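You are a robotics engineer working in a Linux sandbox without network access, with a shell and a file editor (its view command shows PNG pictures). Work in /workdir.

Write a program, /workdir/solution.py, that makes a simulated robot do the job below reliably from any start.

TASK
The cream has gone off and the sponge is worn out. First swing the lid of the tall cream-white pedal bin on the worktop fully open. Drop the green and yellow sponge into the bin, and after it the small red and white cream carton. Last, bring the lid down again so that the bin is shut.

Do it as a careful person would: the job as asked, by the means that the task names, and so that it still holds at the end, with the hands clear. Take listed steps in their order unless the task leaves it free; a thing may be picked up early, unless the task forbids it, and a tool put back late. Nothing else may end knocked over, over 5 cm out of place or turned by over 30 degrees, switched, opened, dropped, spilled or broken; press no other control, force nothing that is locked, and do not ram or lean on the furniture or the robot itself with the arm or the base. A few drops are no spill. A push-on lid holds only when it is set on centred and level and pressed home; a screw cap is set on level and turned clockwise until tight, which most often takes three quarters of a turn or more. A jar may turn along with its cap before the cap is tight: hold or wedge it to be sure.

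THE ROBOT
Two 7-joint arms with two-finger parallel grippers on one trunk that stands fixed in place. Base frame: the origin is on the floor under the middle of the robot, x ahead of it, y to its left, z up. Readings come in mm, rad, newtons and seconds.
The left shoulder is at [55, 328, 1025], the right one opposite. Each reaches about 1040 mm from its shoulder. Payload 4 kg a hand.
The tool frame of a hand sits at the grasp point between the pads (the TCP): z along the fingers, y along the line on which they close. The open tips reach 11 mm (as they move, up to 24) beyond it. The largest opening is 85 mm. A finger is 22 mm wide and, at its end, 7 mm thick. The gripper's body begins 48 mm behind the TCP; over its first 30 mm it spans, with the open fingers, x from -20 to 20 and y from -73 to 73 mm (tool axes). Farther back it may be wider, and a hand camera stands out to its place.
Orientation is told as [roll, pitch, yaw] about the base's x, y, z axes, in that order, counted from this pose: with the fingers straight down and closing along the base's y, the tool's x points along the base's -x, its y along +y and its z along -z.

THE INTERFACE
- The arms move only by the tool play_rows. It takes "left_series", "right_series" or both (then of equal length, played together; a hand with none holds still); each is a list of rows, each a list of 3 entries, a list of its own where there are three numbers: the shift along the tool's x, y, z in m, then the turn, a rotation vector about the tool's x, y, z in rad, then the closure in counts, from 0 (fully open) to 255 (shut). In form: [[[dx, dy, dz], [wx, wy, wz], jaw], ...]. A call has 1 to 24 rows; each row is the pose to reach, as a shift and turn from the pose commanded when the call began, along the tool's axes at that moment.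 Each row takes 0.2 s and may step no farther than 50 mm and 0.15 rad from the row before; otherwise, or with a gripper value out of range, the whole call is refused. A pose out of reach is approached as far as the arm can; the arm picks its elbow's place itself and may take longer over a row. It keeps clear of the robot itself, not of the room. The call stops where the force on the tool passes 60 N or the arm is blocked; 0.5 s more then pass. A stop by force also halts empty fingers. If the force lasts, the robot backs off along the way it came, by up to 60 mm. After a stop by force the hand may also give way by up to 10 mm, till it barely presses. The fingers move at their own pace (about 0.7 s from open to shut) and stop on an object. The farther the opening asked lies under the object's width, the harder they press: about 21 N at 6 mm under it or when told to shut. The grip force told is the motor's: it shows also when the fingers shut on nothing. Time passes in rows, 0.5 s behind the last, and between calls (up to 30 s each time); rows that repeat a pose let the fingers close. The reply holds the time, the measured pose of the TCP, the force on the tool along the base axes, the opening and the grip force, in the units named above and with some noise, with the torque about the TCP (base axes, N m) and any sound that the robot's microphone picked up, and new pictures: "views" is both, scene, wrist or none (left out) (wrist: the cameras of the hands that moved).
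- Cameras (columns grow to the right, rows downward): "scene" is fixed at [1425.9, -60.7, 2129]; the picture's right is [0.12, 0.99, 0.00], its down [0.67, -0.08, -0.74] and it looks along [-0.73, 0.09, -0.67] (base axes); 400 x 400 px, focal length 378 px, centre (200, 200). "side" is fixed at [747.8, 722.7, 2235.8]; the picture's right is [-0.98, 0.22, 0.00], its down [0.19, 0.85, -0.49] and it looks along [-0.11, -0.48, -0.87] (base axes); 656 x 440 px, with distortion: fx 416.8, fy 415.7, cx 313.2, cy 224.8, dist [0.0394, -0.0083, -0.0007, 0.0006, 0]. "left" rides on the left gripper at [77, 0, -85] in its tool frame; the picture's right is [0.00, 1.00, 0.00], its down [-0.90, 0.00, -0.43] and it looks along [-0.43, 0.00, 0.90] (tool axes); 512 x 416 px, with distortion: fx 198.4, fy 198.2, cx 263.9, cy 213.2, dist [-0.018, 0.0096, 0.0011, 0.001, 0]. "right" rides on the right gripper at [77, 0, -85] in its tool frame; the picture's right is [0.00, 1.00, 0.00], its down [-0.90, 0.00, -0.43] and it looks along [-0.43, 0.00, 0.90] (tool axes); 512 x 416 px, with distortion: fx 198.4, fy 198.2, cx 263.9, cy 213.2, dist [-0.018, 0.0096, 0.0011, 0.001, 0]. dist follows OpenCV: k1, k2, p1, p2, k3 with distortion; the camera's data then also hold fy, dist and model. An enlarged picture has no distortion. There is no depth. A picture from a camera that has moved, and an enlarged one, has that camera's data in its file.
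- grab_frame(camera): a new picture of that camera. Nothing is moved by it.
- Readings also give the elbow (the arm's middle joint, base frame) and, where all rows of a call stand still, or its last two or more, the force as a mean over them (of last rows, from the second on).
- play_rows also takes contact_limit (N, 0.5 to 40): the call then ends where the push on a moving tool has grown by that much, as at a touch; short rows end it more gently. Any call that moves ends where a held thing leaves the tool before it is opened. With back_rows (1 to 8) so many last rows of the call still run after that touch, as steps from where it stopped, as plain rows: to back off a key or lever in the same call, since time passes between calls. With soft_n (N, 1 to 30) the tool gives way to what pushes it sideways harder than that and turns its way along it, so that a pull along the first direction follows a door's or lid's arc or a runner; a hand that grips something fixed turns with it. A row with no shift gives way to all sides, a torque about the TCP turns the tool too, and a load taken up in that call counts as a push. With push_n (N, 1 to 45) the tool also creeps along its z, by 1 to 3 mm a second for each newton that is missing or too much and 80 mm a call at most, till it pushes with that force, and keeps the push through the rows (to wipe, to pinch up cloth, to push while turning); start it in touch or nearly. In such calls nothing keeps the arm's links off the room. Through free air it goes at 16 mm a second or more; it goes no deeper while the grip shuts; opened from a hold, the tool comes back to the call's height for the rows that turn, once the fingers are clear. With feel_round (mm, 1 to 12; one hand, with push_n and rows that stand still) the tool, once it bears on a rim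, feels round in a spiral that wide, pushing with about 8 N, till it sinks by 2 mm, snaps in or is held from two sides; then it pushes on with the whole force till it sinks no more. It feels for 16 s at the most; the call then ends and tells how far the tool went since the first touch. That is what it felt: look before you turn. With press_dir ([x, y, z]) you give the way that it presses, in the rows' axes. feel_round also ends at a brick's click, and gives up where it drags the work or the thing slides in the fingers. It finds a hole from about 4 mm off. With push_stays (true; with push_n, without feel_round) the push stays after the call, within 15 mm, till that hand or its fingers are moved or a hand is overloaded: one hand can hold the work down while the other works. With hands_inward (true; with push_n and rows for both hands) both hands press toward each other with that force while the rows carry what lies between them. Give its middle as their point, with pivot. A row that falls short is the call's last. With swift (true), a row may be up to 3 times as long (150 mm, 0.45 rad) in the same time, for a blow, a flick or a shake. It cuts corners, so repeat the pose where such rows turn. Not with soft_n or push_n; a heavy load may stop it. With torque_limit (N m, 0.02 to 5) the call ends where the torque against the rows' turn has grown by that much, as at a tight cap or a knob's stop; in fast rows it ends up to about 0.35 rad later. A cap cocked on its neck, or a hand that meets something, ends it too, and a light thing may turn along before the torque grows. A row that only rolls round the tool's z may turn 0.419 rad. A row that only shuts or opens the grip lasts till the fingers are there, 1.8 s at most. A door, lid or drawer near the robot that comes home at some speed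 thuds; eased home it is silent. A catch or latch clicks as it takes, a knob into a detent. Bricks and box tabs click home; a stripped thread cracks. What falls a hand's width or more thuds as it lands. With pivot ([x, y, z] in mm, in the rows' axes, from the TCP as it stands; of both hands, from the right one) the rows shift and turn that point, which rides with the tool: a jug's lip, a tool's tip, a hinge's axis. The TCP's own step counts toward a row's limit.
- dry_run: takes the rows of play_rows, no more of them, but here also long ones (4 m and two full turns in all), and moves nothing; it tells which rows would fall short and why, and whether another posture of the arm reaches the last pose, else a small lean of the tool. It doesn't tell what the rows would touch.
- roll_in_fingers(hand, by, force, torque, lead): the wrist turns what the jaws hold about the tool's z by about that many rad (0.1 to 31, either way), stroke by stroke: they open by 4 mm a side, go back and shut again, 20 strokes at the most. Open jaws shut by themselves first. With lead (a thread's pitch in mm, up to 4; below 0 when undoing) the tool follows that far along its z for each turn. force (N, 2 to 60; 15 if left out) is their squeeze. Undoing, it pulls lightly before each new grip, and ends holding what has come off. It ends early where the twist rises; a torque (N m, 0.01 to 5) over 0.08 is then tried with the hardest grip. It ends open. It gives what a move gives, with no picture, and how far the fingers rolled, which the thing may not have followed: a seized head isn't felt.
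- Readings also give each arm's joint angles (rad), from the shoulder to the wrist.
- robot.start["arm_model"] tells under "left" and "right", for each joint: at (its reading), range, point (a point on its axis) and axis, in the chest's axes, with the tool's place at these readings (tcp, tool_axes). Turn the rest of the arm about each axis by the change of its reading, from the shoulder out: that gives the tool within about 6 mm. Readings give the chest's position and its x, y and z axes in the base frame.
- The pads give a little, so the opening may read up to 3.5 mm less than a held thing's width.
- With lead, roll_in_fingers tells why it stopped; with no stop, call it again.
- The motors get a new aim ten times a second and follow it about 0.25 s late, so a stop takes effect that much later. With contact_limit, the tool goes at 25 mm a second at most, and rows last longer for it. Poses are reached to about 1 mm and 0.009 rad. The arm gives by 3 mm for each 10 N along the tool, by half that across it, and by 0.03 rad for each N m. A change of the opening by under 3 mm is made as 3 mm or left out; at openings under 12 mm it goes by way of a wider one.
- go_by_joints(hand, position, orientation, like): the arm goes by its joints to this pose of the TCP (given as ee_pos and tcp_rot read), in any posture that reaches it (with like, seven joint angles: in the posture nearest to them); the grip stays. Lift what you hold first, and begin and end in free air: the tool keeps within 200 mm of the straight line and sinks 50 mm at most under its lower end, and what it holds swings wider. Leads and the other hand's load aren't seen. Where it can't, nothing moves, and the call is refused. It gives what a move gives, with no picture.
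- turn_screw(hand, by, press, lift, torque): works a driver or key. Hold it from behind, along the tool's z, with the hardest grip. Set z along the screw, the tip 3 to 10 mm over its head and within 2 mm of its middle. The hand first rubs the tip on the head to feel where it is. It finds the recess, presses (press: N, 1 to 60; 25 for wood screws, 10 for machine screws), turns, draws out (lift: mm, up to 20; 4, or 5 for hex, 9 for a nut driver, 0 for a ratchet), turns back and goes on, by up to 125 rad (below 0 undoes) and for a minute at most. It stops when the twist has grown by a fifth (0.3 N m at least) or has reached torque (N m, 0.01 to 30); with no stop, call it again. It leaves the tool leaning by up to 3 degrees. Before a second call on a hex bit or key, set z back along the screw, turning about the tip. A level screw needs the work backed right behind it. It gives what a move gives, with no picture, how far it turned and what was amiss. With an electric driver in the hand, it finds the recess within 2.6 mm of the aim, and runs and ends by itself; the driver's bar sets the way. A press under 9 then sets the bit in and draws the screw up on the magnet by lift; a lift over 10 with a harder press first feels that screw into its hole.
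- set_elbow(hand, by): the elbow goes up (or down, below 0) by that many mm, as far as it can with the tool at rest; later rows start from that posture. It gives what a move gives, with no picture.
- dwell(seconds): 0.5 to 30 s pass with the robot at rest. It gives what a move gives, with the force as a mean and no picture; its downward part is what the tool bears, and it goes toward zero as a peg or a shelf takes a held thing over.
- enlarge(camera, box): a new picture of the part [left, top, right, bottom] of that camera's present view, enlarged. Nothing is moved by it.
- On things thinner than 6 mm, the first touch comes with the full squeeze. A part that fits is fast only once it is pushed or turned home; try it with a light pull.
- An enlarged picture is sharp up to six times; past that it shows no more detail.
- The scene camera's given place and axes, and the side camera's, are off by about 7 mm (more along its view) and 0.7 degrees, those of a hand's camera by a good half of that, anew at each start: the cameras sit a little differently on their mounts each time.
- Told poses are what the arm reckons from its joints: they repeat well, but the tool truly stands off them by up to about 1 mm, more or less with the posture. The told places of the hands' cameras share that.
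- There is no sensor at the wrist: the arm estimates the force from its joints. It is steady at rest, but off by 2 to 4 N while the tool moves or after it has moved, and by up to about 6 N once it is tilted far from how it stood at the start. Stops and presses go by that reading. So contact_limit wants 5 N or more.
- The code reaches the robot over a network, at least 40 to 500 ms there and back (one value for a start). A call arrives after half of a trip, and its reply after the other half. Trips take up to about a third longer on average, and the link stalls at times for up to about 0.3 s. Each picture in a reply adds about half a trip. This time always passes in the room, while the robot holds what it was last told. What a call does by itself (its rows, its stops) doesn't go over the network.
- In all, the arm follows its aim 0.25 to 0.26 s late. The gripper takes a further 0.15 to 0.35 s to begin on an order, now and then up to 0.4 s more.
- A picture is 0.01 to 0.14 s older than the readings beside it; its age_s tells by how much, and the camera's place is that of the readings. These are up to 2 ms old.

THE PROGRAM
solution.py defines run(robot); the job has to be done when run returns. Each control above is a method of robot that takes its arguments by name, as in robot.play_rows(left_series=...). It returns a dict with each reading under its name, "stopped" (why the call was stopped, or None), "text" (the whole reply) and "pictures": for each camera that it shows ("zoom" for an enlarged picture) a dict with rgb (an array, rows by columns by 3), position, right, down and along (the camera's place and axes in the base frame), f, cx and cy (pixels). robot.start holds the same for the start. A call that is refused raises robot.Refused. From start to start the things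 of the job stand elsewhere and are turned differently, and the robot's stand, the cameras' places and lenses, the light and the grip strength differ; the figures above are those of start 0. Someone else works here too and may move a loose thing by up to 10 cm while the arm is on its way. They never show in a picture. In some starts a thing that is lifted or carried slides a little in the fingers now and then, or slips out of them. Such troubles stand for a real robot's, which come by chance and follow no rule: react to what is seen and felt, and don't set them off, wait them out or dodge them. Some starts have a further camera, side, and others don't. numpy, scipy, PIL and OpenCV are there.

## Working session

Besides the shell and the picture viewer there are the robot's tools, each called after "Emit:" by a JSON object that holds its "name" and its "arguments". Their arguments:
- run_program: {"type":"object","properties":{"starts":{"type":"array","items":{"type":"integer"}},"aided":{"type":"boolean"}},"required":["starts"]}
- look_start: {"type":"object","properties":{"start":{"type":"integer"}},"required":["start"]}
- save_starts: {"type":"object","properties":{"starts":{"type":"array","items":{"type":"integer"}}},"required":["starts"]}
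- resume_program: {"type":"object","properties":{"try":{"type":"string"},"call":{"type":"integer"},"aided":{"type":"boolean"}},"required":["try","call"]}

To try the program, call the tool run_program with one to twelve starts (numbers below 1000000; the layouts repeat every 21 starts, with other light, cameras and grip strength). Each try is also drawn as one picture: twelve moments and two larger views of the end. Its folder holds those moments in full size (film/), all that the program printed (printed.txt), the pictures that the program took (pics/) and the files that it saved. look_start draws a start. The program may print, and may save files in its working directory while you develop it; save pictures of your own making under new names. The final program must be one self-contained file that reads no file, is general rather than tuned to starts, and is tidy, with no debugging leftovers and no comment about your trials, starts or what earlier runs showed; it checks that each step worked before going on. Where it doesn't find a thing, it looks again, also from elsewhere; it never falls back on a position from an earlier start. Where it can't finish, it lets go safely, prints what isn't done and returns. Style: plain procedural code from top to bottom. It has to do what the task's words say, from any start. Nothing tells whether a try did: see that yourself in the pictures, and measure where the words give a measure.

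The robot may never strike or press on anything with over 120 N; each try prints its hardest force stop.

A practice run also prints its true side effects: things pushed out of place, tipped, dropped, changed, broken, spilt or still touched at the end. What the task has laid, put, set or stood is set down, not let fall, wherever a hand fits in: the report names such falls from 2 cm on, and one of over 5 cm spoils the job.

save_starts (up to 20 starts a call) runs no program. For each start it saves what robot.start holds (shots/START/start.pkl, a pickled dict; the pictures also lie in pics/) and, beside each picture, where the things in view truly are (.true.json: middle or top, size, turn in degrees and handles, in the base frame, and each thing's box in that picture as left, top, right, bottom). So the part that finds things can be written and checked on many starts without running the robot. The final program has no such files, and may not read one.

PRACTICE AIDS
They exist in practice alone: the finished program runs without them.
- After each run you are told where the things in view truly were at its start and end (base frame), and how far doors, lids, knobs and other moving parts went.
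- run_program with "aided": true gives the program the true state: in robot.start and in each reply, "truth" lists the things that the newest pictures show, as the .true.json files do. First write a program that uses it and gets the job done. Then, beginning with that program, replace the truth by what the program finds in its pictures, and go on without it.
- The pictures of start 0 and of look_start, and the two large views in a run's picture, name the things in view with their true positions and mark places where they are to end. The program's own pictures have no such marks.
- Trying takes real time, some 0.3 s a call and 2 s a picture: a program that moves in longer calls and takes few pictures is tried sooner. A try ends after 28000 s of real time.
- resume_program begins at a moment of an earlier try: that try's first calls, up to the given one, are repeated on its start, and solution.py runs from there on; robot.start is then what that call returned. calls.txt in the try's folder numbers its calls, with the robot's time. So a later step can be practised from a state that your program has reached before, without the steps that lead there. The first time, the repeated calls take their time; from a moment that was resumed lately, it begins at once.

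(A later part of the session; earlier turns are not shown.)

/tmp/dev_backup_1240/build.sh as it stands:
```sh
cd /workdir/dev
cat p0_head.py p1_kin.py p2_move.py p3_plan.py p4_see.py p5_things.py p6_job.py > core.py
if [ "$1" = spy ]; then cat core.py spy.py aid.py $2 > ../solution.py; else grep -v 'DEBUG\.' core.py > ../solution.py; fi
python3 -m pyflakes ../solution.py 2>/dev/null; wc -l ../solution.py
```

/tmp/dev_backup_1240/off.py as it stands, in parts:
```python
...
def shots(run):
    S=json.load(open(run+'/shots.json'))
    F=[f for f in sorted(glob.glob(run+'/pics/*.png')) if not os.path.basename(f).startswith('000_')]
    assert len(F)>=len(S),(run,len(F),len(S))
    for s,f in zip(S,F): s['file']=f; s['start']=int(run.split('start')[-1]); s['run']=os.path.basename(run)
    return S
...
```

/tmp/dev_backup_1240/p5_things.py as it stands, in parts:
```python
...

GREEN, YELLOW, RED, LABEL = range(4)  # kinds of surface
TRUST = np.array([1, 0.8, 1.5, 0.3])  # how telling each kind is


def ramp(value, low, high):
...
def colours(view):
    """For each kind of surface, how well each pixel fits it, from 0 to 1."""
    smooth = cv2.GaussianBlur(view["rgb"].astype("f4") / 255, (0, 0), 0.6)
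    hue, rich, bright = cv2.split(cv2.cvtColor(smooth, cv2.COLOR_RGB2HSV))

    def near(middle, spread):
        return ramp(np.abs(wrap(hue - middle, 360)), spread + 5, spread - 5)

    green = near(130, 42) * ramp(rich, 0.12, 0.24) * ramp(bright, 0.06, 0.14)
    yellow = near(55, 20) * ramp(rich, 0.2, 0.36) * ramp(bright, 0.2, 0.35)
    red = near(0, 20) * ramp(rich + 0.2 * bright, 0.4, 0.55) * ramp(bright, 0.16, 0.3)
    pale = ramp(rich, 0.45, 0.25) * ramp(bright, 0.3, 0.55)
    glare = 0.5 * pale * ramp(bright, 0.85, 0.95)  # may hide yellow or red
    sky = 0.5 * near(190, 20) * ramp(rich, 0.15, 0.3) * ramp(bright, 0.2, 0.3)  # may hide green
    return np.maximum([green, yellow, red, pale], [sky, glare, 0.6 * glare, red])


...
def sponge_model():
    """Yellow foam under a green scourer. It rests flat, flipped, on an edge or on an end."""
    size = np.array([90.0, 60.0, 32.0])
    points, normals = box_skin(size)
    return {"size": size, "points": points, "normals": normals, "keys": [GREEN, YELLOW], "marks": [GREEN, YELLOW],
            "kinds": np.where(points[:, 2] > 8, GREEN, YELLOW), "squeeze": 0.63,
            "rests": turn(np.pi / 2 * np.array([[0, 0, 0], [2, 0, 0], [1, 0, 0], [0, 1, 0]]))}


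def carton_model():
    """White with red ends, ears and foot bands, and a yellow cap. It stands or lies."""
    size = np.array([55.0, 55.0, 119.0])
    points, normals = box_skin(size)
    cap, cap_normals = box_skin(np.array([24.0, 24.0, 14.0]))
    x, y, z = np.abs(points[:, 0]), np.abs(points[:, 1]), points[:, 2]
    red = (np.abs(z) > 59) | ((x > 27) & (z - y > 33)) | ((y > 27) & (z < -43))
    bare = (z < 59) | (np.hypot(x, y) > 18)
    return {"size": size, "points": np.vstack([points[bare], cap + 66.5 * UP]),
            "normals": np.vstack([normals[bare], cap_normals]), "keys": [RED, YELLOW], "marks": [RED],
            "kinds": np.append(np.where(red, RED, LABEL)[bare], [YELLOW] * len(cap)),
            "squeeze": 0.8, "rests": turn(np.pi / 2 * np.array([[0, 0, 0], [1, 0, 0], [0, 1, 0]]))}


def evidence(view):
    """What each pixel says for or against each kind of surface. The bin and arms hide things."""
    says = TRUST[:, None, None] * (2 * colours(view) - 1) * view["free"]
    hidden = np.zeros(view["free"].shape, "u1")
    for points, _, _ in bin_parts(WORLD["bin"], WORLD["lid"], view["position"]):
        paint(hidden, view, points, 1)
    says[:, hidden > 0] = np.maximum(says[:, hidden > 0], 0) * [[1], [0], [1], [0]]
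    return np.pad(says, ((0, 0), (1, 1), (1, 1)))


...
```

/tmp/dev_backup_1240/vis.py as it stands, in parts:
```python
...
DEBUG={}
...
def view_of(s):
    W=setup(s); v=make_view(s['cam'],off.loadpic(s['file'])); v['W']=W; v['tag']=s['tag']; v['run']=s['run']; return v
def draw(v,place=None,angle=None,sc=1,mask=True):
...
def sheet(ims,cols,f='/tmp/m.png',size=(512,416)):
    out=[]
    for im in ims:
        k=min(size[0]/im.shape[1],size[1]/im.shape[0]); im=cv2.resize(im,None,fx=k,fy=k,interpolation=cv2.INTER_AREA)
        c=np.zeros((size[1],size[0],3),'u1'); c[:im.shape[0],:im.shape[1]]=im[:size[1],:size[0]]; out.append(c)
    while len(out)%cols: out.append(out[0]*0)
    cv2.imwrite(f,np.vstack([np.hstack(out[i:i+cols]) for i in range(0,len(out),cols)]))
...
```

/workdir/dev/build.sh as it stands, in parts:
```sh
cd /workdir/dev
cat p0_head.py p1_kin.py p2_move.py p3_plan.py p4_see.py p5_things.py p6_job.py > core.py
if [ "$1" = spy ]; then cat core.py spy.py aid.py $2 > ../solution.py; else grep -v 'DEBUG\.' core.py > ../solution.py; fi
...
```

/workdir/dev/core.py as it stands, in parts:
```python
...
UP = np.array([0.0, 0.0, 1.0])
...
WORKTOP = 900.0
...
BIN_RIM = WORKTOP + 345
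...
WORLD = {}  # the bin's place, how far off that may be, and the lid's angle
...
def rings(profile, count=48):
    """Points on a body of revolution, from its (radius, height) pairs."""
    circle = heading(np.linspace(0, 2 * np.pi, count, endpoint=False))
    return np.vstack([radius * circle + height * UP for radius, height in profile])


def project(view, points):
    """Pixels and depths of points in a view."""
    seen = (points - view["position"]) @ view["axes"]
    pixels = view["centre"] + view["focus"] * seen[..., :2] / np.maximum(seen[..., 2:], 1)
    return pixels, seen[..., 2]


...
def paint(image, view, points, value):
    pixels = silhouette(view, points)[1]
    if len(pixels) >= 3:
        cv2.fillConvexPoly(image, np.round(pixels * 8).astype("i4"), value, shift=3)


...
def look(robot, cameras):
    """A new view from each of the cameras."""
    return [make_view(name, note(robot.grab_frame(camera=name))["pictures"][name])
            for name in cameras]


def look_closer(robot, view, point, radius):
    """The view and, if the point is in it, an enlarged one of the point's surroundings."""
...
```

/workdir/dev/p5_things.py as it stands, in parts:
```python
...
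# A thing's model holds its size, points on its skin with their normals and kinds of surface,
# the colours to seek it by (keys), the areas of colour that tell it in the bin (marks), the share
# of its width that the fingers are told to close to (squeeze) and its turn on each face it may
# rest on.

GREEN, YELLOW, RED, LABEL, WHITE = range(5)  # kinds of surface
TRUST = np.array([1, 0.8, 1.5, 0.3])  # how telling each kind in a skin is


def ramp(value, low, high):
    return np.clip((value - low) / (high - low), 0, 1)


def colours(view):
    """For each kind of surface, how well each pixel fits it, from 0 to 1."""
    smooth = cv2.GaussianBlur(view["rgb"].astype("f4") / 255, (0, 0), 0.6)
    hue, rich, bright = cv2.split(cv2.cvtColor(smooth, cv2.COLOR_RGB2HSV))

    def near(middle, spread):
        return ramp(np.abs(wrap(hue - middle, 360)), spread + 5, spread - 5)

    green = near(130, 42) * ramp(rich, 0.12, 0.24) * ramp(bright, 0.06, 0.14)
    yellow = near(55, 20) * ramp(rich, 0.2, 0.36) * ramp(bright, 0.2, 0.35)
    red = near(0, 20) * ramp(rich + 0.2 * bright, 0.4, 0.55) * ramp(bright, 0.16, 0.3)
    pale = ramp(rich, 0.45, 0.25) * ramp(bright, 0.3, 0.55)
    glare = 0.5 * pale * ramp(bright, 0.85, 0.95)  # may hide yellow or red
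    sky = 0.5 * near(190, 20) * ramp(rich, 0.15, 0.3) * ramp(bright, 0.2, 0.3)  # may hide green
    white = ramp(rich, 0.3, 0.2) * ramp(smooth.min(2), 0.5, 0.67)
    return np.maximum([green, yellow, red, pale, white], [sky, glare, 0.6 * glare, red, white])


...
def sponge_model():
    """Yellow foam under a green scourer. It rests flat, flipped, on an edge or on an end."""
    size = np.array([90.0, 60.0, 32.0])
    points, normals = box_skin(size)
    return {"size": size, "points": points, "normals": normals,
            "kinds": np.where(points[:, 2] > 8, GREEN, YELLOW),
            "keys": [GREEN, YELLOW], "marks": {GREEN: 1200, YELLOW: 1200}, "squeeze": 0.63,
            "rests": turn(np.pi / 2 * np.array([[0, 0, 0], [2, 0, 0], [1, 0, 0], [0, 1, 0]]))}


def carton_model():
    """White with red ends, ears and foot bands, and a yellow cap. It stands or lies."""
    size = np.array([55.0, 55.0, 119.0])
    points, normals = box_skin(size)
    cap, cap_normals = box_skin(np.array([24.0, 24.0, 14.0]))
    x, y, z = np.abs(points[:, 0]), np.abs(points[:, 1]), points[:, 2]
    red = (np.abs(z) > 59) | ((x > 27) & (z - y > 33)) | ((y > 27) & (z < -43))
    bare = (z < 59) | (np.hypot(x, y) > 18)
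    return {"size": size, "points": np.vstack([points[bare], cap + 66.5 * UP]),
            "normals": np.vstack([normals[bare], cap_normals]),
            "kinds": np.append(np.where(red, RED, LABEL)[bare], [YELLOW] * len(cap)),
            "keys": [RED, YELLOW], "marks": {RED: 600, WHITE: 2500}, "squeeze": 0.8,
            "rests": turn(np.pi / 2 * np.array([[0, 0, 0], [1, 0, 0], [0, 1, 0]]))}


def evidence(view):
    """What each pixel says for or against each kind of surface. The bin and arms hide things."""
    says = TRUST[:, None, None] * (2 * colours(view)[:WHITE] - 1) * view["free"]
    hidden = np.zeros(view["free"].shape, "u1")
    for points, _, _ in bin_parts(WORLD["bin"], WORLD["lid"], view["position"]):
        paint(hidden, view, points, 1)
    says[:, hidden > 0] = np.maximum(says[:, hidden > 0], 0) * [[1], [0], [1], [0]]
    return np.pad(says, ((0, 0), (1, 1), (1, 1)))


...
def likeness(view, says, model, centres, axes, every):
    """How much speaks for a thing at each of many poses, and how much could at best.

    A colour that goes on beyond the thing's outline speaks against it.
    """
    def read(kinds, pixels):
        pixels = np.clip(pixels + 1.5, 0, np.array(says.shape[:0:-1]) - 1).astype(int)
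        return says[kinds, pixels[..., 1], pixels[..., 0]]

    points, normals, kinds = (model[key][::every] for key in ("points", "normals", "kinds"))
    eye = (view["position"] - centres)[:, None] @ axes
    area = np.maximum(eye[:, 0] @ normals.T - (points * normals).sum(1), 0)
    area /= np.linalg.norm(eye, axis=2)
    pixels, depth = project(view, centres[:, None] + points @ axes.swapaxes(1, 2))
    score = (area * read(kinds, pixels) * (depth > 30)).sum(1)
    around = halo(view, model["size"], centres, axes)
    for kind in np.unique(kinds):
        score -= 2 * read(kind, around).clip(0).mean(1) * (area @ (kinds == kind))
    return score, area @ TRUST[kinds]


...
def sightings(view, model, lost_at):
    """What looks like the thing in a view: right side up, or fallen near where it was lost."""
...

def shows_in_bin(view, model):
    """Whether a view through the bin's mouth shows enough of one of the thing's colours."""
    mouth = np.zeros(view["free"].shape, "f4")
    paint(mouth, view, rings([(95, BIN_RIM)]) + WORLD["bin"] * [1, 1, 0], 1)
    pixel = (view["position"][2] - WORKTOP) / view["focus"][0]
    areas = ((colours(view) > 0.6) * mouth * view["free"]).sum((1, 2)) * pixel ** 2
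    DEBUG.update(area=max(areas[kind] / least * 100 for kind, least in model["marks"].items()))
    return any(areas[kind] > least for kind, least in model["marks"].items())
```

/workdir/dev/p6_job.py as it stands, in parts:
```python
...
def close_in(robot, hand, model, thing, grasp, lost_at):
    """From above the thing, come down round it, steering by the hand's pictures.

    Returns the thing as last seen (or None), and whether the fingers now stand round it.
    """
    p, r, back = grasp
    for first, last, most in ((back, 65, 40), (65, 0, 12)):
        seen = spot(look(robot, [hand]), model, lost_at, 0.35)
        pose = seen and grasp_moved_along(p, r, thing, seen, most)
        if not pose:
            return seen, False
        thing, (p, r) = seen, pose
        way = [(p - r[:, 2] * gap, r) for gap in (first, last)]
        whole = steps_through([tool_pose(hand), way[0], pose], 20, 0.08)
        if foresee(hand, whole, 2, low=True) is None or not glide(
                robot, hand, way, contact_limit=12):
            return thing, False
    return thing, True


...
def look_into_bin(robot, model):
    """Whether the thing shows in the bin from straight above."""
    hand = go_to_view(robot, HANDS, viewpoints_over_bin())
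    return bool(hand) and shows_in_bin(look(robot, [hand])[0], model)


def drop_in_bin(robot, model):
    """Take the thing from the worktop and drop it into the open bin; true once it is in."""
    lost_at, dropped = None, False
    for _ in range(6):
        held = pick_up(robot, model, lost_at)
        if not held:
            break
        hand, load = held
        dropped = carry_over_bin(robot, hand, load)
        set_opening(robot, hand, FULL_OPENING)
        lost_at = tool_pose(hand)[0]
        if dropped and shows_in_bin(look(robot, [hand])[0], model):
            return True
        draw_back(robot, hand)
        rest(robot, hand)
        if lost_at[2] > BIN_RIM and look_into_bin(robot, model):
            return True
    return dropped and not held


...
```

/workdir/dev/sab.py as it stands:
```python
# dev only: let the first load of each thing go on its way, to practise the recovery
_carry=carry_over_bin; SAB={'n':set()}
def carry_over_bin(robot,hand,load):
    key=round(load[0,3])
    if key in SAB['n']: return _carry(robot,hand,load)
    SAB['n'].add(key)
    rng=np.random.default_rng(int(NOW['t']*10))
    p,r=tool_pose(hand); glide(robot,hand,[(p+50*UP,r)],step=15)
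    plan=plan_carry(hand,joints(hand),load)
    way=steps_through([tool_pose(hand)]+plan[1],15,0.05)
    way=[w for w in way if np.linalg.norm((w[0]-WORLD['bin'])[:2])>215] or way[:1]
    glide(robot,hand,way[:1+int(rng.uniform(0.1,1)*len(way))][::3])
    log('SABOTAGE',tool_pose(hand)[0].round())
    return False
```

View /tmp/m.png

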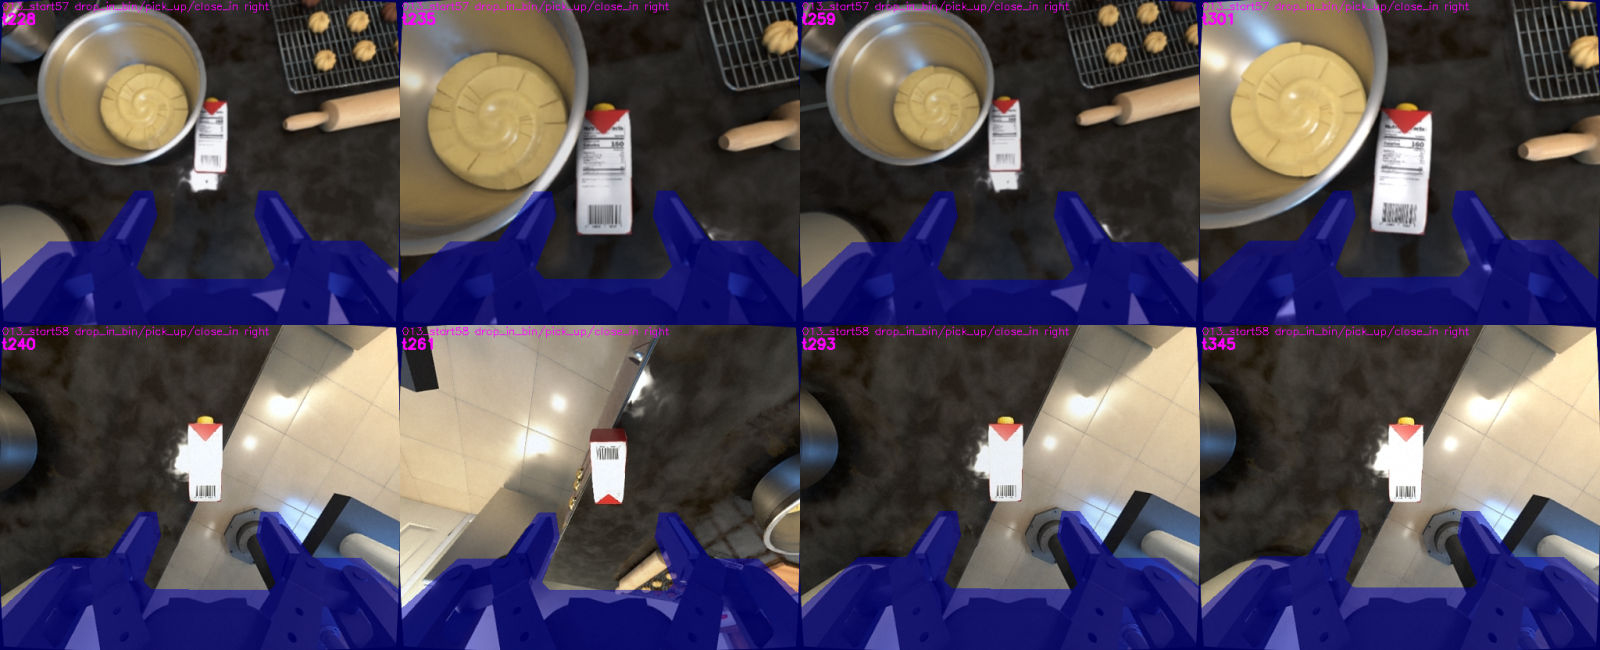

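```bash
cd /workdir/dev && export OMP_NUM_THREADS=1 OPENBLAS_NUM_THREADS=1; python3 - <<'EOF'
def sub(f,a,b):
    s=open(f).read(); assert s.count(a)==1,(f,a,s.count(a)); open(f,'w').write(s.replace(a,b))
sub('p5_things.py','''GREEN, YELLOW, RED, LABEL, WHITE = range(5)  # kinds of surface
TRUST = np.array([1, 0.8, 1.5, 0.3])  # how telling each kind in a skin is
''','''GREEN, YELLOW, RED, LABEL = range(4)  # kinds of surface
TRUST = np.array([1, 0.8, 1.5, 0.3])  # how telling each kind is
SPILL = np.array([2, 2, 2, 2.0])  # how much it counts against a thing to find it all round
''')
sub('p5_things.py','''# the colours to seek it by (keys), the areas of colour that tell it in the bin (marks), the share
# of its width that the fingers are told to close to (squeeze) and its turn on each face it may
# rest on.
''','''# the colours to seek it by (keys) and to tell it by in the bin (marks), the share of its width
# that the fingers are told to close to (squeeze) and its turn on each face it may rest on.
''')
sub('p5_things.py','''    white = ramp(rich, 0.3, 0.2) * ramp(smooth.min(2), 0.5, 0.67)
    return np.maximum([green, yellow, red, pale, white], [sky, glare, 0.6 * glare, red, white])
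''','''    return np.maximum([green, yellow, red, pale], [sky, glare, 0.6 * glare, red])
''')
sub('p5_things.py','"marks": {GREEN: 1200, YELLOW: 1200}','"marks": [GREEN, YELLOW]')
sub('p5_things.py','"marks": {RED: 600, WHITE: 2500}','"marks": [RED]')
sub('p5_things.py','(2 * colours(view)[:WHITE] - 1)','(2 * colours(view) - 1)')
sub('p5_things.py','score -= 2 * read(kind','score -= SPILL[kind] * read(kind')
s=open('p5_things.py').read()
s=s[:s.index('def shows_in_bin')]+'''def shows_in_bin(robot, hand, model):
    """Whether a hand's camera sees enough of the thing's colours through the bin's mouth."""
    axis = WORLD["bin"] * [1, 1, 0]
    view = look_closer(robot, look(robot, [hand])[0], axis + (WORKTOP + 55) * UP, 140)[-1]
    mouth = np.zeros(view["free"].shape, "f4")
    paint(mouth, view, rings([(100, BIN_RIM)]) + axis, 1)
    coloured = (colours(view)[model["marks"]] > 0.6).any(0) * mouth * view["free"]
    coloured = cv2.morphologyEx(coloured, cv2.MORPH_OPEN, np.ones((3, 3)))
    area = coloured.sum() * ((view["position"][2] - WORKTOP) / view["focus"][0]) ** 2
    DEBUG.update(area=area)
    return area > 300


'''
open('p5_things.py','w').write(s)
sub('p6_job.py','bool(hand) and shows_in_bin(look(robot, [hand])[0], model)','bool(hand) and shows_in_bin(robot, hand, model)')
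sub('p6_job.py','dropped and shows_in_bin(look(robot, [hand])[0], model)','dropped and shows_in_bin(robot, hand, model)')
sub('p6_job.py','''    lost_at, dropped = None, False
    for _ in range(6):''','''    lost_at, dropped = None, False
    for _ in range(12):''')
EOF
cat > y9.py <<'EOF'
# true and false sightings with the thing possibly fallen anywhere near
exec(open('vis.py').read())
import glob
M={'sponge':sponge_model(),'single cream carton':carton_model()}
out=[]
for r in sorted(sum((glob.glob('/workdir/runs/'+p) for p in sys.argv[2:]),[])):
    S=off.shots(r)
    for s in S:
        if not s['tag'].endswith(('close_in','search')): continue
        v=view_of(s)
        for name in M:
            if name not in s['T']: continue
            c=np.array(s['T'][name]['centre'],float)
            for var in eval(os.environ['VARS']):
                if name=='sponge' and var[:2]==eval(os.environ['VARS'])[0][:2] and var!=eval(os.environ['VARS'])[0]: continue
                SPILL[:]=var
                F=sightings(v,M[name],np.append(WORLD['bin'][:2]*.5+c[:2]*.5,900))
                out.append(dict(run=os.path.basename(r),t=s['t'],cam=s['cam'],tag=s['tag'].split('/')[-1],name=name,var=var,true=c,bin=WORLD['bin'],F=[(f['centre'],f['share']) for f in F]))
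pickle.dump(out,open(sys.argv[1],'wb'))
EOF
export VARS='[(2,2,2,2),(2,2,2,1),(2,2,2,.5)]'
time (python3 y9.py /tmp/a.pkl '013_start5[4-7]' &  python3 y9.py /tmp/b.pkl '013_start5[89]' '013_start6*'; wait)
cat > y10.py <<'EOF'
import pickle,numpy as np
O=pickle.load(open('/tmp/a.pkl','rb'))+pickle.load(open('/tmp/b.pkl','rb'))
for name in ('sponge','single cream carton'):
  for var in sorted({o['var'] for o in O if o['name']==name}):
    print(name,var)
    for tag in ('close_in','search'):
        tp=[];fp=[];up=[]
        for o in O:
            if (o['name'],o['var'],o['tag'])!=(name,var,tag): continue
            for c,sh in o['F']:
                e=np.linalg.norm((c-o['true'])[:2])
                if e<60: (up if abs(o['true'][2]-(916 if name=='sponge' else 966))<3 else tp).append((round(sh,2),int(e)))
                elif sh>.2: fp.append(round(sh,2))
        print('  ',tag,'fallen',' '.join('%.2f/%d'%x for x in sorted(tp)[:14]),'n',len(tp),'| level',' '.join('%.2f/%d'%x for x in sorted(up)[:4]),'| false',*['%.2f'%x for x in sorted(fp)[::-1][:8]])
EOF
python3 y10.py
```

```text
sponge (2, 2, 2, 2)
   close_in fallen 0.69/5 0.69/5 0.69/11 0.85/4 0.85/6 n 5 | level 0.92/3 0.93/2 0.94/2 0.95/8 | false 0.46 0.36 0.24 0.23
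   search fallen 0.12/23 0.34/19 0.47/14 0.50/18 0.55/25 0.58/10 0.82/5 n 7 | level 0.06/38 0.07/8 0.08/3 0.37/10 | false 0.60 0.60 0.59 0.41 0.29 0.26 0.25
single cream carton (2, 2, 2, 0.5)
   close_in fallen 0.51/5 0.52/5 0.56/5 0.65/2 0.66/4 0.68/4 0.68/4 0.69/4 0.69/5 0.70/4 0.71/7 0.72/2 0.72/4 0.73/3 n 21 | level 0.62/9 0.64/7 0.69/6 0.83/4 | false 0.69 0.67 0.52 0.51
   search fallen -0.11/20 0.26/11 0.47/36 0.48/2 0.53/9 0.53/11 0.54/10 0.54/12 0.55/9 0.55/9 0.55/10 0.56/13 0.57/22 0.58/11 n 41 | level 0.03/29 0.06/59 0.07/33 0.08/59 | false 0.41 0.40 0.40 0.40 0.36 0.35 0.34 0.33
single cream carton (2, 2, 2, 1)
   close_in fallen 0.47/6 0.48/4 0.52/6 0.57/3 0.57/7 0.58/3 0.62/3 0.63/5 0.64/3 0.64/4 0.65/5 0.68/4 0.68/5 0.68/5 n 21 | level 0.56/7 0.56/10 0.71/5 0.81/3 | false 0.52 0.51 0.44 0.44
   search fallen -0.14/19 0.16/49 0.23/47 0.45/9 0.46/11 0.47/1 0.47/9 0.47/11 0.47/11 0.48/9 0.50/22 0.55/11 0.57/16 0.58/12 n 42 | level -0.06/29 0.05/28 0.05/33 0.05/36 | false 0.34 0.33 0.33 0.31 0.30 0.29 0.28 0.26
single cream carton (2, 2, 2, 2)
   close_in fallen 0.32/15 0.35/9 0.35/10 0.37/6 0.40/4 0.43/6 0.55/3 0.57/5 0.57/5 0.58/4 0.60/4 0.61/4 0.64/4 0.64/5 n 21 | level 0.44/7 0.52/7 0.71/5 0.80/4 | false 0.27 0.25 0.25
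   search fallen -0.19/20 0.01/49 0.25/9 0.31/10 0.31/12 0.32/9 0.32/11 0.32/12 0.34/11 0.47/2 0.48/22 0.51/13 0.51/13 0.55/13 n 42 | level -0.04/30 -0.02/37 -0.01/31 0.05/13 | false 0.27 0.26 0.23 0.23 0.22 0.21 0.21 0.21
real	6m37.761s
user	9m46.359s
sys	0m16.785s
```

```bash
cd /workdir/dev && export OMP_NUM_THREADS=1 OPENBLAS_NUM_THREADS=1; python3 - <<'EOF'
def sub(f,a,b):
    s=open(f).read(); assert s.count(a)==1,(f,a,s.count(a)); open(f,'w').write(s.replace(a,b))
sub('p5_things.py','''SPILL = np.array([2, 2, 2, 2.0])  # how much it counts against a thing to find it all round
''','')
sub('p5_things.py','score -= SPILL[kind] * read(kind','score -= 2 * read(kind')
sub('p5_things.py','''# the colours to seek it by (keys) and to tell it by in the bin (marks), the share of its width
# that the fingers are told to close to (squeeze) and its turn on each face it may rest on.
''','''# the colours to seek it by (keys) and to tell it by in the bin (marks), the likeness that a close
# look must show (sure), the share of its width that the fingers are told to close to (squeeze)
# and its turn on each face it may rest on.
''')
sub('p5_things.py','"marks": [GREEN, YELLOW], ','"marks": [GREEN, YELLOW], "sure": 0.55, ')
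sub('p5_things.py','"marks": [RED], ','"marks": [RED], "sure": 0.3, ')
sub('p6_job.py','model, lost_at, 0.35)','model, lost_at, model["sure"])')
s=open('sab.py').read()
s=s.replace("way=[w for w in way if np.linalg.norm((w[0]-WORLD['bin'])[:2])>215] or way[:1]","way=[w for w in way if np.linalg.norm((w[0]-WORLD['bin'])[:2])>215 and np.linalg.norm((w[0]-p)[:2])<60] or way[:1]")
open('sab.py','w').write(s)
EOF
bash build.sh spy sab.py
```

```text
1581 ../solution.py
```

Emit:
{"name": "run_program", "arguments": {"starts": [55,64,66,71,72,73,74,79], "aided": true}}

```text
start 55: the program ran to its end; ended at 291 s after 146 calls; force stops 0; side effects: none; picture: runs/014_start55/film.png
truly, at the start (base frame, mm): pedal bin lid middle [700.0, 41.0, 1263.0], turned to -0.0 degrees (shut 0.0, open 94.0); sponge middle [657.0, 471.0, 916.0]; pedal bin middle [700.0, 40.0, 1072.0], turned -180.0 degrees; single cream carton middle [660.0, -288.0, 966.0], turned -9.0 degrees; lid middle [660.0, -288.0, 1031.0], turned -10.0 degrees; pedal middle [700.0, 190.0, 939.0], turned to -0.0 degrees (shut 0.0, open 6.0)
truly, at the end (base frame, mm): pedal bin lid middle [699.0, 42.0, 1263.0], turned to -0.0 degrees (shut 0.0, open 94.0); sponge middle [758.0, 24.0, 940.0]; pedal bin middle [699.0, 41.0, 1072.0], turned -180.0 degrees; single cream carton middle [671.0, 94.0, 952.0], turned 118.0 degrees
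truly, parts that move: pedal bin lid turns from 0 (shut) to 94 (open) degrees: -0 at the start, -0 to 94 on the way, -0 at the end; pedal turns from 0 (shut) to 6 (open) degrees: -0 at the start, -0 to -0 on the way, -0 at the end; top left drawer unit drawer slides from 0 (shut) to 475 (open) mm: 0 at the start, 0 to 0 on the way, 0 at the end; back left ring key slides from 0 (shut) to 2 (open) mm: -0 at the start, -0 to -0 on the way, -0 at the end; front left ring key slides from 0 (shut) to 2 (open) mm: -0 at the start, -0 to -0 on the way, -0 at the end; hob power key slides from 0 (shut) to 2 (open) mm: -0 at the start, -0 to -0 on the way, -0 at the end; middle ring key slides from 0 (shut) to 2 (open) mm: -0 at the start, -0 to -0 on the way, -0 at the end; right ring key slides from 0 (shut) to 2 (open) mm: -0 at the start, -0 to -0 on the way, -0 at the end
The job is done.

start 64: the program ran to its end; ended at 262 s after 124 calls; force stops 0; side effects: none; picture: runs/014_start64/film.png
truly, at the start (base frame, mm): pedal bin lid middle [709.0, -145.0, 1263.0], turned to -0.0 degrees (shut 0.0, open 94.0); sponge middle [439.0, 258.0, 916.0]; pedal bin middle [710.0, -145.0, 1072.0], turned -94.0 degrees; single cream carton middle [414.0, -497.0, 966.0], turned -7.0 degrees; lid middle [414.0, -497.0, 1031.0], turned -7.0 degrees; pedal middle [560.0, -135.0, 939.0], turned to -0.0 degrees (shut 0.0, open 6.0); top left drawer unit drawer middle [627.0, 330.0, 779.0], slid to 0.0 (shut 0.0, open 475.0); teaspoon middle [675.0, 120.0, 907.0], turned -96.0 degrees; medium steel bowl middle [771.0, -432.0, 952.0], turned -90.0 degrees
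truly, at the end (base frame, mm): pedal bin lid middle [858.0, -155.0, 1374.0], turned to 94.0 degrees (shut 0.0, open 94.0); sponge middle [723.0, -149.0, 971.0]; pedal bin middle [710.0, -145.0, 1072.0], turned -94.0 degrees; single cream carton middle [326.0, -838.0, 28.0], turned -55.0 degrees
truly, parts that move: pedal bin lid turns from 0 (shut) to 94 (open) degrees: -0 at the start, -0 to 94 on the way, 94 at the end; pedal turns from 0 (shut) to 6 (open) degrees: -0 at the start, -0 to -0 on the way, -0 at the end; top left drawer unit drawer slides from 0 (shut) to 475 (open) mm: 0 at the start, 0 to 0 on the way, 0 at the end; second left drawer unit drawer slides from 0 (shut) to 475 (open) mm: 0 at the start, 0 to 0 on the way, 0 at the end; back left ring key slides from 0 (shut) to 2 (open) mm: -0 at the start, -0 to -0 on the way, -0 at the end; front left ring key slides from 0 (shut) to 2 (open) mm: -0 at the start, -0 to -0 on the way, -0 at the end; hob power key slides from 0 (shut) to 2 (open) mm: -0 at the start, -0 to -0 on the way, -0 at the end; middle ring key slides from 0 (shut) to 2 (open) mm: -0 at the start, -0 to -0 on the way, -0 at the end
Not done: drop the carton into the bin, shut the lid.

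start 66: the program ran to its end; ended at 418 s after 177 calls; force stops 0; side effects: none; picture: runs/014_start66/film.png
truly, at the start (base frame, mm): pedal bin lid middle [466.0, 516.0, 1263.0], turned to -0.0 degrees (shut 0.0, open 94.0); sponge middle [122.0, 757.0, 916.0]; pedal bin middle [465.0, 516.0, 1072.0], turned 50.0 degrees; single cream carton middle [750.0, 286.0, 966.0], turned -55.0 degrees; pedal middle [579.0, 419.0, 939.0], turned to -0.0 degrees (shut 0.0, open 6.0); lid middle [750.0, 286.0, 1031.0], turned -55.0 degrees
truly, at the end (base frame, mm): pedal bin lid middle [465.0, 514.0, 1263.0], turned to -0.0 degrees (shut 0.0, open 94.0); sponge middle [513.0, 556.0, 940.0]; pedal bin middle [464.0, 515.0, 1072.0], turned 49.0 degrees; single cream carton middle [468.0, 455.0, 952.0], turned 19.0 degrees
truly, parts that move: pedal bin lid turns from 0 (shut) to 94 (open) degrees: -0 at the start, -0 to 94 on the way, -0 at the end; pedal turns from 0 (shut) to 6 (open) degrees: -0 at the start, -0 to -0 on the way, -0 at the end; top left drawer unit drawer slides from 0 (shut) to 475 (open) mm: 0 at the start, 0 to 0 on the way, 0 at the end; hob power key slides from 0 (shut) to 2 (open) mm: -0 at the start, -0 to -0 on the way, -0 at the end; back left ring key slides from 0 (shut) to 2 (open) mm: -0 at the start, -0 to -0 on the way, -0 at the end; front left ring key slides from 0 (shut) to 2 (open) mm: -0 at the start, -0 to -0 on the way, -0 at the end; middle ring key slides from 0 (shut) to 2 (open) mm: -0 at the start, -0 to -0 on the way, -0 at the end; right ring key slides from 0 (shut) to 2 (open) mm: -0 at the start, -0 to -0 on the way, -0 at the end
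The job is done.

start 71: the program ran to its end; ended at 368 s after 188 calls; force stops 0; side effects: none; picture: runs/014_start71/film.png
truly, at the start (base frame, mm): pedal bin lid middle [495.0, 561.0, 1263.0], turned to -0.0 degrees (shut 0.0, open 94.0); sponge middle [130.0, 554.0, 916.0]; pedal bin middle [496.0, 562.0, 1072.0], turned -43.0 degrees; single cream carton middle [704.0, 101.0, 966.0], turned 79.0 degrees; teaspoon middle [286.0, 739.0, 907.0], turned -51.0 degrees; wooden spoon middle [297.0, 820.0, 908.0], turned -41.0 degrees; pedal middle [393.0, 453.0, 939.0], turned to -0.0 degrees (shut 0.0, open 6.0); middle ring key middle [374.0, 919.0, 903.0], slid to -0.0 (shut 0.0, open 2.0); hob minus key middle [445.0, 848.0, 903.0], slid to -0.0 (shut 0.0, open 2.0); front left ring key middle [346.0, 947.0, 903.0], slid to -0.0 (shut 0.0, open 2.0); hob plus key middle [473.0, 820.0, 903.0], slid to -0.0 (shut 0.0, open 2.0); back left ring key middle [317.0, 975.0, 903.0], slid to -0.0 (shut 0.0, open 2.0); hob power key middle [275.0, 1018.0, 903.0], slid to -0.0 (shut 0.0, open 2.0)
truly, at the end (base frame, mm): pedal bin lid middle [495.0, 561.0, 1263.0], turned to -0.0 degrees (shut 0.0, open 94.0); pedal bin middle [496.0, 562.0, 1072.0], turned -43.0 degrees; pedal middle [393.0, 453.0, 939.0], turned to -0.0 degrees (shut 0.0, open 6.0)
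truly, parts that move: pedal bin lid turns from 0 (shut) to 94 (open) degrees: -0 at the start, -0 to 94 on the way, -0 at the end; pedal turns from 0 (shut) to 6 (open) degrees: -0 at the start, -0 to -0 on the way, -0 at the end; middle ring key slides from 0 (shut) to 2 (open) mm: -0 at the start, -0 to -0 on the way, -0 at the end; hob minus key slides from 0 (shut) to 2 (open) mm: -0 at the start, -0 to -0 on the way, -0 at the end; front left ring key slides from 0 (shut) to 2 (open) mm: -0 at the start, -0 to -0 on the way, -0 at the end; hob plus key slides from 0 (shut) to 2 (open) mm: -0 at the start, -0 to -0 on the way, -0 at the end; back left ring key slides from 0 (shut) to 2 (open) mm: -0 at the start, -0 to -0 on the way, -0 at the end; hob power key slides from 0 (shut) to 2 (open) mm: -0 at the start, -0 to -0 on the way, -0 at the end
The job is done.

start 72: the program ran to its end; ended at 286 s after 126 calls; force stops 0; side effects: none; picture: runs/014_start72/film.png
truly, at the start (base frame, mm): pedal bin lid middle [572.0, -472.0, 1263.0], turned to -0.0 degrees (shut 0.0, open 94.0); sponge middle [768.0, -147.0, 916.0]; pedal bin middle [573.0, -472.0, 1072.0], turned -129.0 degrees; single cream carton middle [296.0, -536.0, 966.0], turned -132.0 degrees; lid middle [296.0, -536.0, 1031.0], turned -132.0 degrees; medium steel bowl middle [452.0, -780.0, 952.0], turned -135.0 degrees; vanilla batter middle [450.0, -784.0, 916.0]; pedal middle [457.0, -377.0, 939.0], turned to -0.0 degrees (shut 0.0, open 6.0)
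truly, at the end (base frame, mm): pedal bin lid middle [687.0, -566.0, 1374.0], turned to 94.0 degrees (shut 0.0, open 94.0); sponge middle [740.0, -245.0, 916.0]; pedal bin middle [573.0, -472.0, 1072.0], turned -130.0 degrees; single cream carton middle [296.0, -536.0, 966.0], turned -132.0 degrees; lid middle [296.0, -536.0, 1031.0], turned -132.0 degrees; pedal middle [457.0, -377.0, 939.0], turned to -0.0 degrees (shut 0.0, open 6.0)
truly, parts that move: pedal bin lid turns from 0 (shut) to 94 (open) degrees: -0 at the start, -0 to 94 on the way, 94 at the end; pedal turns from 0 (shut) to 6 (open) degrees: -0 at the start, -0 to -0 on the way, -0 at the end; top left drawer unit drawer slides from 0 (shut) to 475 (open) mm: 0 at the start, 0 to 0 on the way, 0 at the end; front left ring key slides from 0 (shut) to 2 (open) mm: -0 at the start, -0 to -0 on the way, -0 at the end; middle ring key slides from 0 (shut) to 2 (open) mm: -0 at the start, -0 to -0 on the way, -0 at the end; back left ring key slides from 0 (shut) to 2 (open) mm: -0 at the start, -0 to -0 on the way, -0 at the end; right ring key slides from 0 (shut) to 2 (open) mm: -0 at the start, -0 to -0 on the way, -0 at the end; hob power key slides from 0 (shut) to 2 (open) mm: -0 at the start, -0 to -0 on the way, -0 at the end
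Not done: drop the sponge into the bin, drop the carton into the bin, shut the lid.

start 73: the program ran to its end; ended at 311 s after 143 calls; force stops 0; side effects: none; picture: runs/014_start73/film.png
truly, at the start (base frame, mm): pedal bin lid middle [650.0, 41.0, 1263.0], turned to -0.0 degrees (shut 0.0, open 94.0); sponge middle [603.0, 375.0, 916.0]; pedal bin middle [650.0, 40.0, 1072.0], turned -180.0 degrees; single cream carton middle [466.0, -102.0, 966.0], turned 167.0 degrees; lid middle [466.0, -102.0, 1031.0], turned 167.0 degrees; pedal middle [650.0, 190.0, 939.0], turned to -0.0 degrees (shut 0.0, open 6.0); teaspoon middle [725.0, 320.0, 907.0], turned -96.0 degrees
truly, at the end (base frame, mm): pedal bin lid middle [651.0, 41.0, 1263.0], turned to -0.0 degrees (shut 0.0, open 94.0); sponge middle [615.0, 25.0, 940.0]; pedal bin middle [651.0, 40.0, 1072.0], turned -180.0 degrees; single cream carton middle [676.0, 107.0, 952.0], turned 64.0 degrees
truly, parts that move: pedal bin lid turns from 0 (shut) to 94 (open) degrees: -0 at the start, -0 to 94 on the way, -0 at the end; pedal turns from 0 (shut) to 6 (open) degrees: -0 at the start, -0 to -0 on the way, -0 at the end; top left drawer unit drawer slides from 0 (shut) to 475 (open) mm: 0 at the start, 0 to 0 on the way, 0 at the end; middle ring key slides from 0 (shut) to 2 (open) mm: -0 at the start, -0 to -0 on the way, -0 at the end; right ring key slides from 0 (shut) to 2 (open) mm: -0 at the start, -0 to -0 on the way, -0 at the end; front left ring key slides from 0 (shut) to 2 (open) mm: -0 at the start, -0 to -0 on the way, -0 at the end; back left ring key slides from 0 (shut) to 2 (open) mm: -0 at the start, -0 to -0 on the way, -0 at the end; hob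 minus key slides from 0 (shut) to 2 (open) mm: -0 at the start, -0 to -0 on the way, -0 at the end
The job is done.

start 74: the program ran to its end; ended at 282 s after 143 calls; force stops 0; side effects: none; picture: runs/014_start74/film.png
truly, at the start (base frame, mm): pedal bin lid middle [630.0, 60.0, 1263.0], turned to -0.0 degrees (shut 0.0, open 94.0); sponge middle [557.0, 394.0, 916.0]; pedal bin middle [630.0, 61.0, 1072.0], turned 2.0 degrees; single cream carton middle [593.0, -366.0, 966.0], turned 132.0 degrees; lid middle [593.0, -366.0, 1031.0], turned 132.0 degrees; pedal middle [636.0, -89.0, 939.0], turned to -0.0 degrees (shut 0.0, open 6.0)
truly, at the end (base frame, mm): pedal bin lid middle [630.0, 60.0, 1263.0], turned to -0.0 degrees (shut 0.0, open 94.0); sponge middle [697.0, 51.0, 971.0]; pedal bin middle [630.0, 61.0, 1072.0], turned 2.0 degrees; single cream carton middle [640.0, 95.0, 952.0], turned 122.0 degrees
truly, parts that move: pedal bin lid turns from 0 (shut) to 94 (open) degrees: -0 at the start, -0 to 94 on the way, -0 at the end; pedal turns from 0 (shut) to 6 (open) degrees: -0 at the start, -0 to -0 on the way, -0 at the end; top left drawer unit drawer slides from 0 (shut) to 475 (open) mm: 0 at the start, 0 to 0 on the way, 0 at the end; middle ring key slides from 0 (shut) to 2 (open) mm: -0 at the start, -0 to -0 on the way, -0 at the end; front left ring key slides from 0 (shut) to 2 (open) mm: -0 at the start, -0 to -0 on the way, -0 at the end; second left drawer unit drawer slides from 0 (shut) to 475 (open) mm: 0 at the start, 0 to 0 on the way, 0 at the end; right ring key slides from 0 (shut) to 2 (open) mm: -0 at the start, -0 to -0 on the way, -0 at the end; back left ring key slides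 from 0 (shut) to 2 (open) mm: -0 at the start, -0 to -0 on the way, -0 at the end
The job is done.

start 79: the program ran to its end; ended at 310 s after 164 calls; force stops 0; side effects: none; picture: runs/014_start79/film.png
truly, at the start (base frame, mm): pedal bin lid middle [712.0, 51.0, 1263.0], turned to -0.0 degrees (shut 0.0, open 94.0); sponge middle [647.0, 373.0, 916.0]; pedal bin middle [712.0, 50.0, 1072.0], turned -176.0 degrees; single cream carton middle [612.0, -252.0, 966.0], turned -151.0 degrees; lid middle [612.0, -252.0, 1031.0], turned -151.0 degrees; pedal middle [701.0, 200.0, 939.0], turned to -0.0 degrees (shut 0.0, open 6.0)
truly, at the end (base frame, mm): pedal bin lid middle [712.0, 51.0, 1263.0], turned to -0.0 degrees (shut 0.0, open 94.0); sponge middle [730.0, 111.0, 940.0]; pedal bin middle [712.0, 50.0, 1072.0], turned -176.0 degrees; single cream carton middle [644.0, 43.0, 952.0], turned 93.0 degrees
truly, parts that move: pedal bin lid turns from 0 (shut) to 94 (open) degrees: -0 at the start, -0 to 94 on the way, -0 at the end; pedal turns from 0 (shut) to 6 (open) degrees: -0 at the start, -0 to -0 on the way, -0 at the end; top left drawer unit drawer slides from 0 (shut) to 475 (open) mm: 0 at the start, 0 to 0 on the way, 0 at the end; second left drawer unit drawer slides from 0 (shut) to 475 (open) mm: 0 at the start, 0 to 0 on the way, 0 at the end; right ring key slides from 0 (shut) to 2 (open) mm: -0 at the start, -0 to -0 on the way, -0 at the end; middle ring key slides from 0 (shut) to 2 (open) mm: -0 at the start, -0 to -0 on the way, -0 at the end; front left ring key slides from 0 (shut) to 2 (open) mm: -0 at the start, -0 to -0 on the way, -0 at the end; hob minus key slides from 0 (shut)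 to 2 (open) mm: -0 at the start, -0 to -0 on the way, -0 at the end
The job is done.
```

```bash
cd /workdir/dev && export OMP_NUM_THREADS=1 OPENBLAS_NUM_THREADS=1; awk '/SABOT/{p=1} p' ../runs/014_start72/log.txt | sed -E 's/ +/ /g; s/\[scene right left( side)?\]/all/; s/F\[[^]]*\]//' | grep -v bin_has_moved | cut -c1-150 | head -60; N=0 python3 lg.py '014_*' | grep -v odd | sed -E 's/ mg.* pl=/ pl=/; s/ sp=.* in=/ in=/'
```

```text
 155.0 SABOTAGE [ 758. -144. 1220.]
 156.7 set_opening right 85.00 -> 85.10 [ 758. -144. 1220.]  w85.1/0.1 ['heard: thud'] cpu0
 161.9 spot all -> <[ 738. -242. 916.] az-29 up-1 sh0.85 ERR [-2. 3.]> cpu2
 161.9 search -> <[ 738. -242. 916.] az-29 up-1 sh0.85 ERR [-2. 3.]> cpu3
 161.9 plan_grasp -> [right [ 0.28 0.71 0.06 0.68 0.13 1.56 -0.73] [[ 735.81 -240.72 928. ] ~ 178.07]] cpu1
 173.8 spot [right] -> None cpu0
 173.8 close_in -> [None False] cpu0
 180.8 spot all -> <[ 739. -242. 916.] az-27 up-1 sh0.86 ERR [-1. 3.]> cpu3
 180.8 search -> <[ 739. -242. 916.] az-27 up-1 sh0.86 ERR [-1. 3.]> cpu4
 180.8 plan_grasp -> [right [ 0.48 0.75 0.7 0.7 -0.34 1.57 -0.49] [[ 737.54 -241.18 928. ] ~ 178.07]] cpu1
 195.8 spot [right] -> None cpu1
 195.8 close_in -> [None False] cpu1
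 206.3 spot all -> <[ 736. -244. 916.] az-30 up-1 sh0.85 ERR [-4. 1.]> cpu2
 206.3 search -> <[ 736. -244. 916.] az-30 up-1 sh0.85 ERR [-4. 1.]> cpu4
 206.3 plan_grasp -> [right [ 0.36 0.71 0.3 0.69 -0.03 1.55 2.47] [[ 734.29 -243.23 928. ] ~ 178.07]] cpu1
 219.3 spot [right] -> None cpu0
 219.3 close_in -> [None False] cpu0
 227.5 spot all -> None cpu2
 235.7 go_to_view [left right] -> right cpu0
 235.7 spot [right] -> None cpu0
 244.0 go_to_view [left right] -> left cpu0
 244.0 spot [left] -> None cpu1
 254.6 go_to_view [left right] -> left cpu1
 254.6 spot [left] -> None cpu1
 263.6 go_to_view [left right] -> right cpu0
 263.6 spot [right] -> None cpu0
 276.1 go_to_view [left right] -> right cpu1
 276.1 spot [right] -> None cpu0
 286.0 search -> None cpu9
 286.0 pick_up -> None cpu25
 286.0 drop_in_bin sponge -> False cpu28
014_start55 t 277.4 pl=sr,gl,gl,gr,gr,sr mv=0.99 lid=94.0,0.0 in=22814,0,1605
014_start64 t 261.4 pl=sr,gl,gl,gr mv=0.99 lid=94.0 in=0,1170,0
014_start66 t 409.3 pl=sl,gl,gl,gl,gl,sl mv=1.02 lid=94.0,0.0 in=9471,0,0,424
014_start71 t 352.8 pl=sl,gl,gl,gl,gl,sl,sl,sl mv=1.07 lid=94.0,0.0 in=156,952,2808
014_start72 t 286.0 pl=sr,gr,gr,gr,gr mv=1.00 lid=94.0 sp=.95,.97,1,.85,.86,.85 err=-2/-1
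014_start73 t 297.1 pl=sr,gl,gl,gr,gr,gr,sr mv=0.99 lid=94.0,0.0 in=10388,4674
014_start74 t 273.1 pl=sl,gl,gl,gr,gr,sl mv=0.99 lid=94.0,0.0 in=3072,0,3467
014_start79 t 296.1 pl=sr,gl,gl,gr,gr,sr mv=0.99 lid=94.0,0.0 in=8868,0,36
```

```bash
cd /workdir/dev && export OMP_NUM_THREADS=1 OPENBLAS_NUM_THREADS=1; cat > y11.py <<'EOF'
exec(open('vis.py').read())
ims=[]
r=sys.argv[1]; S=off.shots('/workdir/runs/'+r); model=sponge_model()
for t in map(float,sys.argv[2].split(',')):
    s=min((s for s in S if s['tag'].endswith('close_in')),key=lambda s:abs(s['t']-t))
    v=view_of(s); ims.append(draw(v,mask=False)); C=colours(v)
    ims.append((np.dstack([C[2],C[0],C[1]])*255).astype('u1'))
    c=np.array(s['T']['sponge']['centre']); px=project(v,c)[0].round().astype(int)
    hsv=cv2.cvtColor(v['rgb'].astype('f4')/255,cv2.COLOR_RGB2HSV)
    print(t,hsv[px[1],px[0]],v['rgb'][px[1],px[0]],[(f['centre'].round(),round(f['share'],2)) for f in sightings(v,model,c)])
sheet(ims,4,size=(400,325))
EOF
python3 y11.py 014_start72 173.8,219.3;  grep -E 'False|None' ../runs/014_start71/log.txt | grep -v 'bin_has_moved\|mouth_is\|measure_lid\|fork_lid'| sed -E 's/ +/ /g' | cut -c1-170; grep -E 'False|None' ../runs/014_start79/log.txt | grep -v 'bin_has_moved\|mouth_is\|measure_lid\|fork_lid'| sed -E 's/ +/ /g' | cut -c1-100 | head -8
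```

```text
173.8 [64.8   0.1   0.99] [251 253 228] [(array([ 743., -243.,  916.]), np.float64(0.07))]
219.3 [60.   0.1  1. ] [255 255 230] [(array([ 744., -242.,  916.]), np.float64(0.08)), (array([ 815., -305.,  916.]), np.float64(-0.83))]
 161.8 shows_in_bin -> False {area:156.09} cpu0
 227.6 plan_swing False -> [left {side:1 swing:[0. 0.] tilt:0.52} [ 1.33 -0.64 1.68 0.81 -0.49 1.14 0.9 ]] cpu1
 263.0 plan_swing False -> [left {side:1 swing:[0. 0.] tilt:0.73} [ 1.15 -0.35 1.94 1.07 2.21 -1.01 -2.07]] cpu1
 282.8 travel left -> False cpu1
 315.5 plan_swing False -> [left {side:1 swing:[ 0.44 -0.21] tilt:0.73} [-2.05 0.57 -1.61 1.28 -0.79 0.62 1.07]] cpu1
 219.5 shows_in_bin -> False {area:0.00} cpu0
 228.5 shows_in_bin -> False {area:36.79} cpu0
 228.5 look_into_bin -> False cpu0
 231.5 spot [scene right left side] -> None cpu1
 236.5 spot [right] -> None cpu0
 241.8 spot [left] -> None cpu0
 247.1 spot [left] -> None cpu1
 254.1 spot [right] -> None cpu0
```

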